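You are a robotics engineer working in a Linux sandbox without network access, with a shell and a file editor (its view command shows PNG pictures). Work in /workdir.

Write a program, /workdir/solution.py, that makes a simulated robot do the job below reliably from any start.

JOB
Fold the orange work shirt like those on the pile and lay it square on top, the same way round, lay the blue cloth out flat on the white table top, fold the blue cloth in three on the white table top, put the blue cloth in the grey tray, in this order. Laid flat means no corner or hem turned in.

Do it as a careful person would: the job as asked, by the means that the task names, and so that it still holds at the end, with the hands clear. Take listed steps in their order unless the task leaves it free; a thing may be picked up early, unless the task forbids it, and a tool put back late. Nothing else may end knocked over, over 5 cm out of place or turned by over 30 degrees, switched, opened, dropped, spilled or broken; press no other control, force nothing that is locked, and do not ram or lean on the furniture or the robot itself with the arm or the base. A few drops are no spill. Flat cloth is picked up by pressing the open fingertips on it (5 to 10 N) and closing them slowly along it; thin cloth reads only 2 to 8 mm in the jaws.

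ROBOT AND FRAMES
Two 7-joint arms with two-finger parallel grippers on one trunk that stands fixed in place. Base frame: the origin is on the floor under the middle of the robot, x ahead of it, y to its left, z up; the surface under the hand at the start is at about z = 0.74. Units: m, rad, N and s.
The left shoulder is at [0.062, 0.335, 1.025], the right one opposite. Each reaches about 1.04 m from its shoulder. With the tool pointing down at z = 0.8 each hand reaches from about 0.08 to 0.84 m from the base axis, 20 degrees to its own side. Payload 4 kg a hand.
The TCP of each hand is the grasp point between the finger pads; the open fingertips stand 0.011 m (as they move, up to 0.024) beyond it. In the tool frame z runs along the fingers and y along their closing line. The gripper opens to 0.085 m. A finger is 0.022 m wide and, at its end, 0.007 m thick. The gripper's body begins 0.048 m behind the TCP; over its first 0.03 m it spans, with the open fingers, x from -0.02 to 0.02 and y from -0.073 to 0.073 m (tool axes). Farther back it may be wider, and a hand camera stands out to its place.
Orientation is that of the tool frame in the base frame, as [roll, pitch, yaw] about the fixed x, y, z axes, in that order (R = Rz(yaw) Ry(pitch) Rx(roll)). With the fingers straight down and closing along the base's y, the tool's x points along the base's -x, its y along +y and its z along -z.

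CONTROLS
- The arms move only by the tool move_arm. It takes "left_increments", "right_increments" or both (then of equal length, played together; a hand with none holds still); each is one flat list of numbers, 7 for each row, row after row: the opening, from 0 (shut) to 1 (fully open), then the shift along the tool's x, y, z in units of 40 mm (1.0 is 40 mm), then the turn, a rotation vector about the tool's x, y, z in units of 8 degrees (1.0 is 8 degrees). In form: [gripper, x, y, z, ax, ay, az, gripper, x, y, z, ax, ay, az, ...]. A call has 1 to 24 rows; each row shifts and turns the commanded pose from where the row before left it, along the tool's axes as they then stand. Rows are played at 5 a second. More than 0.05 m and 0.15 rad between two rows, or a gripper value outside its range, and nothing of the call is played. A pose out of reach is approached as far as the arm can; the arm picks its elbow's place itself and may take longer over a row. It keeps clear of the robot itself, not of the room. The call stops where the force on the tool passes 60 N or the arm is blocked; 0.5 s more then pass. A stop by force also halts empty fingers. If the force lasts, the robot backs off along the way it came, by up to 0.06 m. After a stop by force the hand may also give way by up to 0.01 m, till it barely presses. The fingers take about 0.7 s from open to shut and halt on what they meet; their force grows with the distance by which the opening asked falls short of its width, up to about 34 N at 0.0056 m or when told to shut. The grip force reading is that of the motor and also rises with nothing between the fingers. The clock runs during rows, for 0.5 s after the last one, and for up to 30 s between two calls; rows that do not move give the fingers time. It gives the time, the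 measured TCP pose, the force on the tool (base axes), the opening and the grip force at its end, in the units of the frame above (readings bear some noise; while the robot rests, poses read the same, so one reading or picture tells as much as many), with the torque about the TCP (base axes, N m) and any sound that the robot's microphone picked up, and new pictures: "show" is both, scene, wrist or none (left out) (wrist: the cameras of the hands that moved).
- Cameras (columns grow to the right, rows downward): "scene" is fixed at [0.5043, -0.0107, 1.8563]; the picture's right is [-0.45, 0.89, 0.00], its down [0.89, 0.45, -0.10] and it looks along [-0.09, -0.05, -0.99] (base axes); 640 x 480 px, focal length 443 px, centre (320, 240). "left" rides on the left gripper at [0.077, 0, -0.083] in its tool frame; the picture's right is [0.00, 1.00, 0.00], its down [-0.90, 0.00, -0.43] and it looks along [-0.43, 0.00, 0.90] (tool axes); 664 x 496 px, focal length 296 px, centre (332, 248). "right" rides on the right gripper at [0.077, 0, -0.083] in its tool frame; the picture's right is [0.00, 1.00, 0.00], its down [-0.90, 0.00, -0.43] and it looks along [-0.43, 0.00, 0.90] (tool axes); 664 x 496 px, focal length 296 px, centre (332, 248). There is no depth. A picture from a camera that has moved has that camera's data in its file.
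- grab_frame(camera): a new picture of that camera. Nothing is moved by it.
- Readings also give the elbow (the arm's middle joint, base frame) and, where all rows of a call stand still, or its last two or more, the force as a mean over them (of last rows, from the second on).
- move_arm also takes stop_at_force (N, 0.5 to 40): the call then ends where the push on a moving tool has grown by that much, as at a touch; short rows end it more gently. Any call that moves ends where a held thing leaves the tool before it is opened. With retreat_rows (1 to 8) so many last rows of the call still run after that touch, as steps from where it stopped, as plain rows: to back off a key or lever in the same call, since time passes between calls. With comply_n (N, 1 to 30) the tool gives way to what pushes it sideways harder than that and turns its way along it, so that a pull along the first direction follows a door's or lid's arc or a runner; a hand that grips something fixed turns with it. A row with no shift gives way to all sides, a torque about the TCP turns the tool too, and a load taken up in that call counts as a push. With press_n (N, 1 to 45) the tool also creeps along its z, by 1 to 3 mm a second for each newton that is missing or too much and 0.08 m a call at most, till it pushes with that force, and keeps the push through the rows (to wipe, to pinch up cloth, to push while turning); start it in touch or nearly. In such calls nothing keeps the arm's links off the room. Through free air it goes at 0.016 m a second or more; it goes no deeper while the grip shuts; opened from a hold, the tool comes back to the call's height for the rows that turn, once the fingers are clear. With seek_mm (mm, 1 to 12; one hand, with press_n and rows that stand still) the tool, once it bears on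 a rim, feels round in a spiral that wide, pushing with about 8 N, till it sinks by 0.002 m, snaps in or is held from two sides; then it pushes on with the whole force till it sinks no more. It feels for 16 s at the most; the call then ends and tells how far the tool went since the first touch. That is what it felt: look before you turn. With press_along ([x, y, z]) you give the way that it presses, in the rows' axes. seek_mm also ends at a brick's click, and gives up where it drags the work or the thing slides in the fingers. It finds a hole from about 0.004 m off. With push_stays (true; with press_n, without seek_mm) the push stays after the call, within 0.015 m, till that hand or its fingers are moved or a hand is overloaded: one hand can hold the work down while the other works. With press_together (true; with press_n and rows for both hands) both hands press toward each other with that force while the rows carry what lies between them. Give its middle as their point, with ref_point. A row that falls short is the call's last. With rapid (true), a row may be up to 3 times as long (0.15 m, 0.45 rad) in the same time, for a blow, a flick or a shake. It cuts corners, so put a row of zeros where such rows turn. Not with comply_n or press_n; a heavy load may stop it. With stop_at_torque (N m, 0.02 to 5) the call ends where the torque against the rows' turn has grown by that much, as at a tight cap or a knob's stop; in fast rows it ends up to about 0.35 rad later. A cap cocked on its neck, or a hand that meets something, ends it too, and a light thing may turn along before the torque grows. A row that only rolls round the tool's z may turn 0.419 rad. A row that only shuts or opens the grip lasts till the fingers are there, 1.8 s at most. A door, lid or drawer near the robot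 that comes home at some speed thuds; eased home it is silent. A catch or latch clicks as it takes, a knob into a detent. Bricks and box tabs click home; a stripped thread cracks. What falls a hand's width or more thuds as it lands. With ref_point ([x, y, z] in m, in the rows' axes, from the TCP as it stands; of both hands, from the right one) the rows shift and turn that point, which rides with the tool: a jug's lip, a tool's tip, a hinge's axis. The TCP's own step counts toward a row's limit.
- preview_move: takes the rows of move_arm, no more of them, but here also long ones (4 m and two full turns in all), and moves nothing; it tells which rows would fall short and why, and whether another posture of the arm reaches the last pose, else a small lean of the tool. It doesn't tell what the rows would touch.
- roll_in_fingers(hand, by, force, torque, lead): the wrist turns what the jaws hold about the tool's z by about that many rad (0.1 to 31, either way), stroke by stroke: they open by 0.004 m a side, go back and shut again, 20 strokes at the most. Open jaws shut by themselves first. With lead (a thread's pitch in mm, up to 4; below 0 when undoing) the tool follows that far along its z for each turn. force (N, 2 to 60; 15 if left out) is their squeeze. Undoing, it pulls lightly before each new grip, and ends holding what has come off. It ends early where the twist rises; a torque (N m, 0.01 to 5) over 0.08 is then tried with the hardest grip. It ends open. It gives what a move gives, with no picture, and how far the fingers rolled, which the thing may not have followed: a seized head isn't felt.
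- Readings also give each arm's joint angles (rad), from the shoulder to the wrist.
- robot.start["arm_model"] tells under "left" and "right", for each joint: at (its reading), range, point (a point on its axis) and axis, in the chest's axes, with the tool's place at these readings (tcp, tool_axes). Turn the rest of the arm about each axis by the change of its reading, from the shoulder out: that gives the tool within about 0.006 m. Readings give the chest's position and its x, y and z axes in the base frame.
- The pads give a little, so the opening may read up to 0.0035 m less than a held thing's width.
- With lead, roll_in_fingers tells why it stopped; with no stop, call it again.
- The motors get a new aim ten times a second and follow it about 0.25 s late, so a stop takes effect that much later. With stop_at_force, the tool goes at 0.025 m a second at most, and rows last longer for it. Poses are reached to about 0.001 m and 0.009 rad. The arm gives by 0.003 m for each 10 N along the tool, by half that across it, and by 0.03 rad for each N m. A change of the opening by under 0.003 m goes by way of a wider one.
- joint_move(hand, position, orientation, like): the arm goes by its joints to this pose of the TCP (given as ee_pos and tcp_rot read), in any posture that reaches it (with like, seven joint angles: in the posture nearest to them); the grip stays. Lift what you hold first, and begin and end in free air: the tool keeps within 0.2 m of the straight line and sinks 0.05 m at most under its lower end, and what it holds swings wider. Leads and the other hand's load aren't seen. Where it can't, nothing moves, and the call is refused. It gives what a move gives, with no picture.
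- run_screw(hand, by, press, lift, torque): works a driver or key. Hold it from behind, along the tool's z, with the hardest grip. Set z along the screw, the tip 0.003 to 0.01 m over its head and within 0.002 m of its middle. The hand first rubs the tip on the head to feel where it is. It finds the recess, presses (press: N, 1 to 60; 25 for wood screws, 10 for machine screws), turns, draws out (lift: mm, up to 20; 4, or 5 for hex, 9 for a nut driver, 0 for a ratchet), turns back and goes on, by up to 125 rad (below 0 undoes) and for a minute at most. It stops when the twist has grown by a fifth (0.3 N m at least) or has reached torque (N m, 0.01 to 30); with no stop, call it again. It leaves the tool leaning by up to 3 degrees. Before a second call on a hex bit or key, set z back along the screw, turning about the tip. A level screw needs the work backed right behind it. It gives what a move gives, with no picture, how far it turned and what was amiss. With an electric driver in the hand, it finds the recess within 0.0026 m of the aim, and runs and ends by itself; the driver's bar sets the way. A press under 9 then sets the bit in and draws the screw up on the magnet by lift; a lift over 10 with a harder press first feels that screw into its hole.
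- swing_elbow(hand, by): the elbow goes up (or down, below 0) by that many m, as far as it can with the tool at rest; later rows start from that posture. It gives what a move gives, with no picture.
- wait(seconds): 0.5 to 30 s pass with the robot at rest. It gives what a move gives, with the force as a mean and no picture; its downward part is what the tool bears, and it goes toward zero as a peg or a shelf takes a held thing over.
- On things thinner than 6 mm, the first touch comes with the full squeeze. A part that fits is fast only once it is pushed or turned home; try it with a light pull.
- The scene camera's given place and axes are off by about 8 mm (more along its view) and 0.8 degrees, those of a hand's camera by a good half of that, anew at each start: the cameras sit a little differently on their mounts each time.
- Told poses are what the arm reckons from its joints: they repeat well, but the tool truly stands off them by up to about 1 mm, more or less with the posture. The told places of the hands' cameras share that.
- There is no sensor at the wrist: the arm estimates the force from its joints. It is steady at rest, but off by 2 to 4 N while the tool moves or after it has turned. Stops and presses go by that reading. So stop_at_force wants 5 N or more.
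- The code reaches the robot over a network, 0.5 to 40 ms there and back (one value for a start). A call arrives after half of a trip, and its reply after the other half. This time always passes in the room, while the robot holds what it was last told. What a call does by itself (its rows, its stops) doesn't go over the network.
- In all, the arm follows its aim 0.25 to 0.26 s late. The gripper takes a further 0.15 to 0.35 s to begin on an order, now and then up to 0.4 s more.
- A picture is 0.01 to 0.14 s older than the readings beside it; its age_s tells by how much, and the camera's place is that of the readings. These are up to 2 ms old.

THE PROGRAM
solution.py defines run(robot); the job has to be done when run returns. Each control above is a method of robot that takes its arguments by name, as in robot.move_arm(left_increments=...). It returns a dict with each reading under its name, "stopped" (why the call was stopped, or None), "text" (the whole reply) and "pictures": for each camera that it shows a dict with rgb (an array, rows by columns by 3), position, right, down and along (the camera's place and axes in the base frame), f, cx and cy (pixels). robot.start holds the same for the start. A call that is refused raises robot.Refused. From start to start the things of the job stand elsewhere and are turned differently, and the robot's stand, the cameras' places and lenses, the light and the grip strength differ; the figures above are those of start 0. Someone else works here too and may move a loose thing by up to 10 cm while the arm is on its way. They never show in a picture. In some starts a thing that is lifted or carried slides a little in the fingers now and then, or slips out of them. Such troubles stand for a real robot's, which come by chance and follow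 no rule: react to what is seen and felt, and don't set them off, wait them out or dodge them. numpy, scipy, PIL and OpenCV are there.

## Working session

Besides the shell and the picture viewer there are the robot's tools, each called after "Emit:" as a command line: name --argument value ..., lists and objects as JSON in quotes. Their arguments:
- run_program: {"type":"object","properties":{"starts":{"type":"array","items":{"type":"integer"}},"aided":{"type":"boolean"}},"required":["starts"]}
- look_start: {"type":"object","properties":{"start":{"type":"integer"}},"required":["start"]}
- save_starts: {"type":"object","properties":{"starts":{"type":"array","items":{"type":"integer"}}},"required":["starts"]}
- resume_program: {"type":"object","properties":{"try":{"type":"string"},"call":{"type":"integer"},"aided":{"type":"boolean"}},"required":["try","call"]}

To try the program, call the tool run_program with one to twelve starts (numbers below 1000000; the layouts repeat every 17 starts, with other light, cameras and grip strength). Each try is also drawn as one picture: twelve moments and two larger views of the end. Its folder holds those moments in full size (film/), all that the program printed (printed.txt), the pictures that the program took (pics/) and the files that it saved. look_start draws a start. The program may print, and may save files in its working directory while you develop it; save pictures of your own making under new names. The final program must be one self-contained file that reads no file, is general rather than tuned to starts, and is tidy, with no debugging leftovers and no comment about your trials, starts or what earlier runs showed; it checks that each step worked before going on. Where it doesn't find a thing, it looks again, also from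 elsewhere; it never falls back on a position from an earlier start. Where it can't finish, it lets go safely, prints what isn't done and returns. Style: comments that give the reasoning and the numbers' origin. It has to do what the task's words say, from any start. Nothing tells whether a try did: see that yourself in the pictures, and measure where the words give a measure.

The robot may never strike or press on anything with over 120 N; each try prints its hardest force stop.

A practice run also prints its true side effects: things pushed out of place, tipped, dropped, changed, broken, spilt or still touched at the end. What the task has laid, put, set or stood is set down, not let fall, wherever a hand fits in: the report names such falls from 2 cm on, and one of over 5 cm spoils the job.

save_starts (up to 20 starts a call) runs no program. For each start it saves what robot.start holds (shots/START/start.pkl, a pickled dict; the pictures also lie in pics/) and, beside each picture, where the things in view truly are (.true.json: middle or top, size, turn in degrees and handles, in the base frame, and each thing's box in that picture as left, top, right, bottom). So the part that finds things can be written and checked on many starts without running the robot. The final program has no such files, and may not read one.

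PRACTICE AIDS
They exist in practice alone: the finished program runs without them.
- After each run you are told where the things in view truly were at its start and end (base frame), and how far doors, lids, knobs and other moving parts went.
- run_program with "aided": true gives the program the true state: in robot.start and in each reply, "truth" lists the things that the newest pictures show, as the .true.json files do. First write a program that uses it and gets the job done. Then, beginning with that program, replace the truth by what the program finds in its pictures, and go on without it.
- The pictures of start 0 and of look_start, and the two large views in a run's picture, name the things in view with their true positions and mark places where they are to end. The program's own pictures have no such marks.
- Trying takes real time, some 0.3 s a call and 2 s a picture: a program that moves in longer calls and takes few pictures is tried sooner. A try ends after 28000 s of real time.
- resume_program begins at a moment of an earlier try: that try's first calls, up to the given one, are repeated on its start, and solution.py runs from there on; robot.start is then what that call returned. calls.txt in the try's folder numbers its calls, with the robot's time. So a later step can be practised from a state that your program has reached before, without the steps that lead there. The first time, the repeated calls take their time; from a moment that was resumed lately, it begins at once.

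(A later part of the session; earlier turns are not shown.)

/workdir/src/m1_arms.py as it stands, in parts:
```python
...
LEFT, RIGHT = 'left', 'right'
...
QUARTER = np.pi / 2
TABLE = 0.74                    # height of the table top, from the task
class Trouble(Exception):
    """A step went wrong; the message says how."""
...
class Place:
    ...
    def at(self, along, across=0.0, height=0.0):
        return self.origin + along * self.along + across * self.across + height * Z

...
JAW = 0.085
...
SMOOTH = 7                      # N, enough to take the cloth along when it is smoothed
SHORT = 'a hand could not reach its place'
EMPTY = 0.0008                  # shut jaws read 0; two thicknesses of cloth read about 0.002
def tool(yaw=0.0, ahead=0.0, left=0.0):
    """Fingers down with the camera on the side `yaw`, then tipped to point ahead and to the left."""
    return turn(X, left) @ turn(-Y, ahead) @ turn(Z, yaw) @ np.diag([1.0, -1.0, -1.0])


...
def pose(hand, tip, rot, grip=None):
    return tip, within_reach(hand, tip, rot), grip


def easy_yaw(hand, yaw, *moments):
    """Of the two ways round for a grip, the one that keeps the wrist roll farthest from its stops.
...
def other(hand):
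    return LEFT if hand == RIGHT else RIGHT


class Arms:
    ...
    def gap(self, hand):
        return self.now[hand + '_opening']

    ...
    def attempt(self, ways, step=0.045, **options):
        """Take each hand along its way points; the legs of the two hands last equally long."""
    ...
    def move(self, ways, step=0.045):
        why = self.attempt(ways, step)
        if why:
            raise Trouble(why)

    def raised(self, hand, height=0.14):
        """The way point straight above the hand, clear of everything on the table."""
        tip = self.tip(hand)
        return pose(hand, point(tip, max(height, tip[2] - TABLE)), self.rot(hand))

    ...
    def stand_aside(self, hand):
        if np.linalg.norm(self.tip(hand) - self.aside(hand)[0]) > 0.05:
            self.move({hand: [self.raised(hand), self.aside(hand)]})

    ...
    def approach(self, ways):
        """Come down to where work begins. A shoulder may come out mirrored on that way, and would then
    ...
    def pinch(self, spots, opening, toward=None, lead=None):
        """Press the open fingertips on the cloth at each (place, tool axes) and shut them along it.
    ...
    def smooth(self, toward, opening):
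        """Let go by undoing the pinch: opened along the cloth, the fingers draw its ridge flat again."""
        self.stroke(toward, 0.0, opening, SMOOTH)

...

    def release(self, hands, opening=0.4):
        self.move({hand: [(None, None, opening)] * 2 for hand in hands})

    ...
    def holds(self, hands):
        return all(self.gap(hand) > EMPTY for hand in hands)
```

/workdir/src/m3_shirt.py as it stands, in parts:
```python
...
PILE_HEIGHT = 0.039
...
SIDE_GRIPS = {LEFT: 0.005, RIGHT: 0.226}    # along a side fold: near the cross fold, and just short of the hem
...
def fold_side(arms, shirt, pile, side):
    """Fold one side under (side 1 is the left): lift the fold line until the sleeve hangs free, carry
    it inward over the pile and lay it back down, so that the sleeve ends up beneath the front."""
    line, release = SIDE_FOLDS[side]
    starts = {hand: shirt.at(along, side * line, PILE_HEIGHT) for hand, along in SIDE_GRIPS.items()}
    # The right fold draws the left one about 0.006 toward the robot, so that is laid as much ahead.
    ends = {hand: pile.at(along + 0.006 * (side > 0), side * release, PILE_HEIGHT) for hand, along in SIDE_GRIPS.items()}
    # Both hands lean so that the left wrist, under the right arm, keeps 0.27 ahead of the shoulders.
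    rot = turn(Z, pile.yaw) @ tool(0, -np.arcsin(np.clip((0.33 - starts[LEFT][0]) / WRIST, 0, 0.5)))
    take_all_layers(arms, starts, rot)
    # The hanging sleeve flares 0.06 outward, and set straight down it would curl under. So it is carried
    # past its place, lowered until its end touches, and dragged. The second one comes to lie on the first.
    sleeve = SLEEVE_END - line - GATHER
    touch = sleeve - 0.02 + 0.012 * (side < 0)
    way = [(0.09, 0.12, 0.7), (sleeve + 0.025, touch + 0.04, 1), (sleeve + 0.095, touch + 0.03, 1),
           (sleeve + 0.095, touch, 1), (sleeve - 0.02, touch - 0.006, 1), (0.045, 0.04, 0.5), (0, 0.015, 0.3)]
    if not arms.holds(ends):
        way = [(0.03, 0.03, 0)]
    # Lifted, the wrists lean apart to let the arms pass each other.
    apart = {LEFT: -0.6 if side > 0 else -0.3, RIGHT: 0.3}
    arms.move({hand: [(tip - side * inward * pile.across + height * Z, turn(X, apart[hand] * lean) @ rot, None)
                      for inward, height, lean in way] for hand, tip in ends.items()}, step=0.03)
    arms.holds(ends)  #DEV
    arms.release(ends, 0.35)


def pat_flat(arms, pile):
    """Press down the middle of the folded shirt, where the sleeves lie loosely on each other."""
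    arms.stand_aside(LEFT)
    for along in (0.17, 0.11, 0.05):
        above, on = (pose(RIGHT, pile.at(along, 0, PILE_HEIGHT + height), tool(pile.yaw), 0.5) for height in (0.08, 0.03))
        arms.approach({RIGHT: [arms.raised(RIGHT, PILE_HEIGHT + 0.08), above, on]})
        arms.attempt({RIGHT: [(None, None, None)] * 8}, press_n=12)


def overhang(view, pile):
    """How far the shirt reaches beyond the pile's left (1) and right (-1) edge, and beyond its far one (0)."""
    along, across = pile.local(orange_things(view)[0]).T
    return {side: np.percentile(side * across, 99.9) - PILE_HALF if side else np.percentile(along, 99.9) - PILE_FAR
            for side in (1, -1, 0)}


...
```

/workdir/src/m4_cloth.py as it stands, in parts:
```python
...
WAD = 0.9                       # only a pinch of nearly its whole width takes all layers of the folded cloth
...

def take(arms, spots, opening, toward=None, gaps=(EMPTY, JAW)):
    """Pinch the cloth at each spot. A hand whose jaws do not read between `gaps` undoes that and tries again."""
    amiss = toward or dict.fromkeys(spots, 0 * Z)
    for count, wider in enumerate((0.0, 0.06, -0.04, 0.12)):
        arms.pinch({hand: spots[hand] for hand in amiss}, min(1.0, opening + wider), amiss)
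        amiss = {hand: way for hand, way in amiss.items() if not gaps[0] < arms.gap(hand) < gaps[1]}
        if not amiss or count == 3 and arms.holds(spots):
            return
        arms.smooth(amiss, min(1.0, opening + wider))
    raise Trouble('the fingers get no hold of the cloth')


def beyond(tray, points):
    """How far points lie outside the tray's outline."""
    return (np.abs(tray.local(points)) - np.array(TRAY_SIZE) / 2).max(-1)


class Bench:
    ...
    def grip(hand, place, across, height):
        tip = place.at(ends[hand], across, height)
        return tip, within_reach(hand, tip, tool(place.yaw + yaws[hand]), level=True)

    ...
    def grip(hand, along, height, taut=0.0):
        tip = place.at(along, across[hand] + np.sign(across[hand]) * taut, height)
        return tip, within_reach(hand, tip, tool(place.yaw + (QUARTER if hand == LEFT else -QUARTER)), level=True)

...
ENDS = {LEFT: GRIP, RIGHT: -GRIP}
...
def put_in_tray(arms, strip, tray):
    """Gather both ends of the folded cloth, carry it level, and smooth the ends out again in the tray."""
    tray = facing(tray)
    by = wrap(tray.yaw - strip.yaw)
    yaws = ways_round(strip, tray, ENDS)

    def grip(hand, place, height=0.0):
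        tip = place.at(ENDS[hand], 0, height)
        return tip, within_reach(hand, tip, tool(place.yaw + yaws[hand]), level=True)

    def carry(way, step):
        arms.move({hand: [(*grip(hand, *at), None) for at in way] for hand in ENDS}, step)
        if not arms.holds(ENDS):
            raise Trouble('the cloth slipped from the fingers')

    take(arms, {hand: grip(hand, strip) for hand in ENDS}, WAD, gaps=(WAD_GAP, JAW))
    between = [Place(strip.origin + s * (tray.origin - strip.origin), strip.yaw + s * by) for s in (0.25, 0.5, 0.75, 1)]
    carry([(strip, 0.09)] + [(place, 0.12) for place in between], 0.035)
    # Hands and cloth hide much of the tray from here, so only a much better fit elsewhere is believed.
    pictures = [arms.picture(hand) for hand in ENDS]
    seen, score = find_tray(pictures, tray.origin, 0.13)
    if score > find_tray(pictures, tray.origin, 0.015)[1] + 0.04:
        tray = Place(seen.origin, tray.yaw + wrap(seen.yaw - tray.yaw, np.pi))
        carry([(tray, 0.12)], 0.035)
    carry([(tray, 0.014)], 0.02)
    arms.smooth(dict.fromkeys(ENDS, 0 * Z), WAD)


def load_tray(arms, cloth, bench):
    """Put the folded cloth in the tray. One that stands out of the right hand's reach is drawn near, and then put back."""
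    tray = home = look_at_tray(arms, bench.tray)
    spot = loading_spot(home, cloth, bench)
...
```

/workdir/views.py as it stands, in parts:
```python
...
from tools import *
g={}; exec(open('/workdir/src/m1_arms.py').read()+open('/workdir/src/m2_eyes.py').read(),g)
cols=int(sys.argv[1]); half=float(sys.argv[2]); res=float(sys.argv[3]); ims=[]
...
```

```bash
cd /workdir; cp -r src tmp/src_1400; python - <<'EOF'
import re
p='src/m3_shirt.py'; s=open(p).read()
s=s.replace("    arms.holds(ends)  #DEV\n","")
old=s[s.index("    starts = {hand: shirt.at(along, side * line"):s.index("    # Both hands lean so that the left wrist")]
new='''    # Beyond the far grip the shoulder flares, so the right fold, which sets the width, runs a little inward there.
    taper = {LEFT: 0.0, RIGHT: 0.006 * (side < 0)}
    starts = {hand: shirt.at(along, side * (line - taper[hand]), PILE_HEIGHT) for hand, along in SIDE_GRIPS.items()}
    # The right fold draws the left one about 0.006 toward the robot, so that is laid as much ahead.
    ends = {hand: pile.at(along + 0.006 * (side > 0), side * (release - taper[hand]), PILE_HEIGHT)
            for hand, along in SIDE_GRIPS.items()}
'''
s=s.replace(old,new)
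old=s[s.index("def pat_flat("):s.index("def overhang(")]
s=s.replace(old,"")
s=s.replace("""    pat_flat(arms, pile)
""","""    # In the middle the sleeves lie loosely on each other.
    arms.pat(RIGHT, [pile.at(along, 0, PILE_HEIGHT + 0.03) for along in (0.17, 0.11, 0.05)], pile.yaw)
""")
open(p,'w').write(s)

p='src/m1_arms.py'; s=open(p).read()
s=s.replace('''    def release(self, hands, opening=0.4):''','''    def pat(self, hand, tips, yaw):
        """Press a hump down at each of these points on it. The hand lifts between them, or it would drag the cloth."""
        self.stand_aside(other(hand))
        for tip in tips:
            above, on = (pose(hand, tip + height * Z, tool(yaw), 0.5) for height in (0.05, 0.0))
            self.approach({hand: [self.raised(hand, above[0][2] - TABLE), above, on]})
            self.attempt({hand: [(None, None, None)] * 8}, press_n=PAT)

    def release(self, hands, opening=0.4):''')
s=s.replace("""SHORT = 'a hand""","""PAT = 12                        # N, enough to make the layers under a hump slide apart
SHORT = 'a hand""")
open(p,'w').write(s)

p='src/m4_cloth.py'; s=open(p).read()
old=s[s.index("def take(arms"):s.index("def beyond(")]
new='''def take(arms, spots, opening, toward=None, gaps=(EMPTY, JAW)):
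    """Pinch the cloth at each spot. A hand whose jaws do not read between `gaps` undoes that and tries again.

    Whether a clean ridge rises is much a matter of chance, so each try has a slightly different width.
    """
    amiss = toward or dict.fromkeys(spots, 0 * Z)
    for count, wider in enumerate((0.0, -0.04, 0.06, 0.12, -0.06, 0.03, -0.02, 0.09)):
        width = min(0.96, opening + wider)
        arms.pinch({hand: spots[hand] for hand in amiss}, width, amiss)
        amiss = {hand: way for hand, way in amiss.items() if not gaps[0] < arms.gap(hand) < gaps[1]}
        if not amiss or count >= 6 and arms.holds(spots):
            return
        arms.smooth(amiss, width)
    raise Trouble('the fingers get no hold of the cloth')


'''
s=s.replace(old,new)
s=s.replace('''    arms.smooth(dict.fromkeys(ENDS, 0 * Z), WAD)
''','''    arms.smooth(dict.fromkeys(ENDS, 0 * Z), WAD)
    # A ridge still runs from grip to grip.
    tips = [tray.at(along, 0, 0.016) for along in (0.085, -0.085)]
    arms.move({hand: [arms.raised(hand)] for hand in ENDS})
    arms.pat(LEFT, tips, easy_yaw(LEFT, tray.yaw + QUARTER, (tray.origin, 0)))
''')
open(p,'w').write(s)
EOF
grep -n "pat_flat" src/*.py | cut -c1-80; ./build.sh ""
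```

```text
src/x17.py:11:_fs, _pf, _tal = fold_side, pat_flat, take_all_layers
src/x17.py:14:def pat_flat(arms, pile):
```

Emit:
run_program --starts '[104,122,113,116]' --aided true

```text
start 104: the program ran to its end; ended at 757 s after 305 calls; force stops 0; side effects: none; picture: runs/077_start104/film.png
truly, at the start (base frame, m): orange work shirt middle [0.595, -0.25, 0.742], its own corners (two of the hem, then the upper outer ends) [[0.228, -0.001, 0.742], [0.228, -0.499, 0.742], [0.777, -0.612, 0.741], [0.777, 0.112, 0.741]], the middle of its top edge [0.909, -0.25, 0.742], 100% lying open; blue cloth middle [0.369, 0.157, 0.753], its own corners [[0.287, 0.232, 0.742], [0.334, 0.155, 0.741], [0.346, 0.034, 0.741], [0.502, 0.137, 0.741]], 43% lying open; white table top top [0.58, -0.25, 0.74], turned -90.0 degrees; wash tray top [0.591, 0.444, 0.744], turned -172.0 degrees
truly, at the end (base frame, m): orange work shirt middle [0.37, -0.687, 0.791], its own corners (two of the hem, then the upper outer ends) [[0.531, -0.615, 0.781], [0.501, -0.714, 0.781], [0.408, -0.648, 0.786], [0.433, -0.721, 0.78]], the middle of its top edge [0.547, -0.685, 0.781], 29% lying open; blue cloth middle [0.635, -0.028, 0.742], its own corners [[0.505, 0.104, 0.741], [0.522, -0.142, 0.741], [0.759, -0.127, 0.741], [0.769, 0.103, 0.741]], 97% lying open; white table top top [0.58, -0.25, 0.74], turned -90.0 degrees; wash tray top [0.591, 0.444, 0.744], turned -172.0 degrees; grey tray middle [0.591, 0.444, 0.757], turned -172.0 degrees
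Trying again: a hand could not reach its place
Trying again: a hand could not reach its place
Trying again: a hand could not reach its place
Trying again: a hand could not reach its place
Trying again: a hand could not reach its place
Trying again: a hand could not reach its place
Trying again: a hand could not reach its place
Trying again: a hand could not reach its place
Trying again: a hand could not reach its place
Trying again: a hand could not reach its place
Trying again: a hand could not reach its place
Trying again: a hand could not reach its place
Trying again: a hand could not reach its place
Trying again: a hand could not reach its place
Trying again: a hand could not reach its place
Trying again: a hand could not reach its place
Trying again: a hand could not reach its place
Not done: the cloth is not folded in the tray (the cloth would not lie flat).

start 122: the program ran to its end; ended at 874 s after 294 calls; force stops 0; side effects: wash tray was pushed out of place; picture: runs/077_start122/film.png
truly, at the start (base frame, m): orange work shirt middle [0.645, -0.3, 0.742], its own corners (two of the hem, then the upper outer ends) [[0.278, -0.051, 0.742], [0.278, -0.549, 0.742], [0.827, -0.662, 0.741], [0.827, 0.062, 0.741]], the middle of its top edge [0.959, -0.3, 0.742], 100% lying open; blue cloth middle [0.419, 0.107, 0.753], its own corners [[0.337, 0.182, 0.742], [0.384, 0.105, 0.741], [0.396, -0.016, 0.741], [0.552, 0.087, 0.741]], 43% lying open; white table top top [0.63, -0.3, 0.74], turned -90.0 degrees; wash tray top [0.714, 0.315, 0.744], turned 138.0 degrees
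truly, at the end (base frame, m): orange work shirt middle [0.426, -0.737, 0.791], its own corners (two of the hem, then the upper outer ends) [[0.582, -0.672, 0.781], [0.552, -0.762, 0.781], [0.473, -0.684, 0.789], [0.497, -0.779, 0.78]], the middle of its top edge [0.611, -0.733, 0.781], 30% lying open; blue cloth middle [0.738, -0.017, 0.747], its own corners [[0.826, 0.091, 0.755], [0.735, 0.124, 0.747], [0.642, -0.119, 0.746], [0.731, -0.152, 0.759]], 39% lying open; white table top top [0.63, -0.3, 0.74], turned -90.0 degrees; wash tray top [0.736, -0.018, 0.744], turned -111.0 degrees; grey tray middle [0.736, -0.018, 0.757], turned -111.0 degrees; folded orange work shirt middle [0.445, -0.731, 0.769], turned -88.0 degrees; folded orange work shirt middle [0.461, -0.729, 0.749], turned -89.0 degrees
Trying again: a hand could not reach its place

start 113: the program ran to its end; ended at 1709 s after 656 calls; force stops 0; side effects: none; picture: runs/077_start113/film.png
truly, at the start (base frame, m): orange work shirt middle [0.595, -0.25, 0.742], its own corners (two of the hem, then the upper outer ends) [[0.228, -0.001, 0.742], [0.228, -0.499, 0.742], [0.777, -0.612, 0.741], [0.777, 0.112, 0.741]], the middle of its top edge [0.909, -0.25, 0.742], 100% lying open; blue cloth middle [0.369, 0.157, 0.753], its own corners [[0.287, 0.232, 0.742], [0.334, 0.155, 0.741], [0.346, 0.034, 0.741], [0.502, 0.137, 0.741]], 43% lying open; white table top top [0.58, -0.25, 0.74], turned -90.0 degrees; wash tray top [0.754, 0.329, 0.744], turned 61.0 degrees; grey tray middle [0.754, 0.329, 0.757], turned 61.0 degrees
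truly, at the end (base frame, m): orange work shirt middle [0.369, -0.675, 0.79], its own corners (two of the hem, then the upper outer ends) [[0.516, -0.641, 0.781], [0.506, -0.697, 0.781], [0.417, -0.62, 0.789], [0.422, -0.726, 0.78]], the middle of its top edge [0.551, -0.669, 0.781], 28% lying open; blue cloth middle [0.771, 0.308, 0.75], its own corners [[0.875, 0.385, 0.754], [0.858, 0.403, 0.765], [0.739, 0.179, 0.756], [0.666, 0.259, 0.75]], 35% lying open; white table top top [0.58, -0.25, 0.74], turned -90.0 degrees; wash tray top [0.775, 0.322, 0.744], turned 59.0 degrees; folded orange work shirt middle [0.388, -0.676, 0.769], turned -88.0 degrees; grey tray middle [0.775, 0.322, 0.757], turned 59.0 degrees; folded orange work shirt middle [0.405, -0.675, 0.749], turned -90.0 degrees
Trying again: a hand could not reach its place
Trying again: a hand could not reach its place
Trying again: a hand could not reach its place
Trying again: a hand could not reach its place
Trying again: a hand could not reach its place
Trying again: the cloth has come unfolded

start 116: the program ran to its end; ended at 182 s after 54 calls; force stops 0; side effects: none; picture: runs/077_start116/film.png
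truly, at the start (base frame, m): orange work shirt middle [0.595, -0.15, 0.742], its own corners (two of the hem, then the upper outer ends) [[0.228, 0.099, 0.742], [0.228, -0.399, 0.742], [0.777, -0.512, 0.741], [0.777, 0.212, 0.741]], the middle of its top edge [0.909, -0.15, 0.742], 100% lying open; blue cloth middle [0.369, 0.257, 0.753], its own corners [[0.287, 0.332, 0.742], [0.334, 0.255, 0.741], [0.346, 0.134, 0.741], [0.502, 0.237, 0.741]], 43% lying open; white table top top [0.58, -0.15, 0.74], turned -90.0 degrees; wash tray top [0.677, 0.355, 0.744], turned -176.0 degrees; grey tray middle [0.677, 0.355, 0.757], turned -176.0 degrees
truly, at the end (base frame, m): orange work shirt middle [0.364, -0.594, 0.782], its own corners (two of the hem, then the upper outer ends) [[0.498, -0.541, 0.781], [0.477, -0.767, 0.753], [0.414, -0.789, 0.741], [0.415, -0.635, 0.78]], the middle of its top edge [0.552, -0.534, 0.781], 36% lying open; blue cloth middle [0.369, 0.257, 0.753], its own corners [[0.287, 0.332, 0.742], [0.334, 0.255, 0.741], [0.346, 0.134, 0.741], [0.502, 0.237, 0.741]], 43% lying open; white table top top [0.58, -0.15, 0.74], turned -90.0 degrees; wash tray top [0.677, 0.355, 0.744], turned -176.0 degrees; folded orange work shirt middle [0.389, -0.589, 0.769], turned -88.0 degrees; grey tray middle [0.677, 0.355, 0.757], turned -176.0 degrees
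Not done: the shirt is not folded on its pile, and the cloth is not begun (a hand could not reach its place).
```

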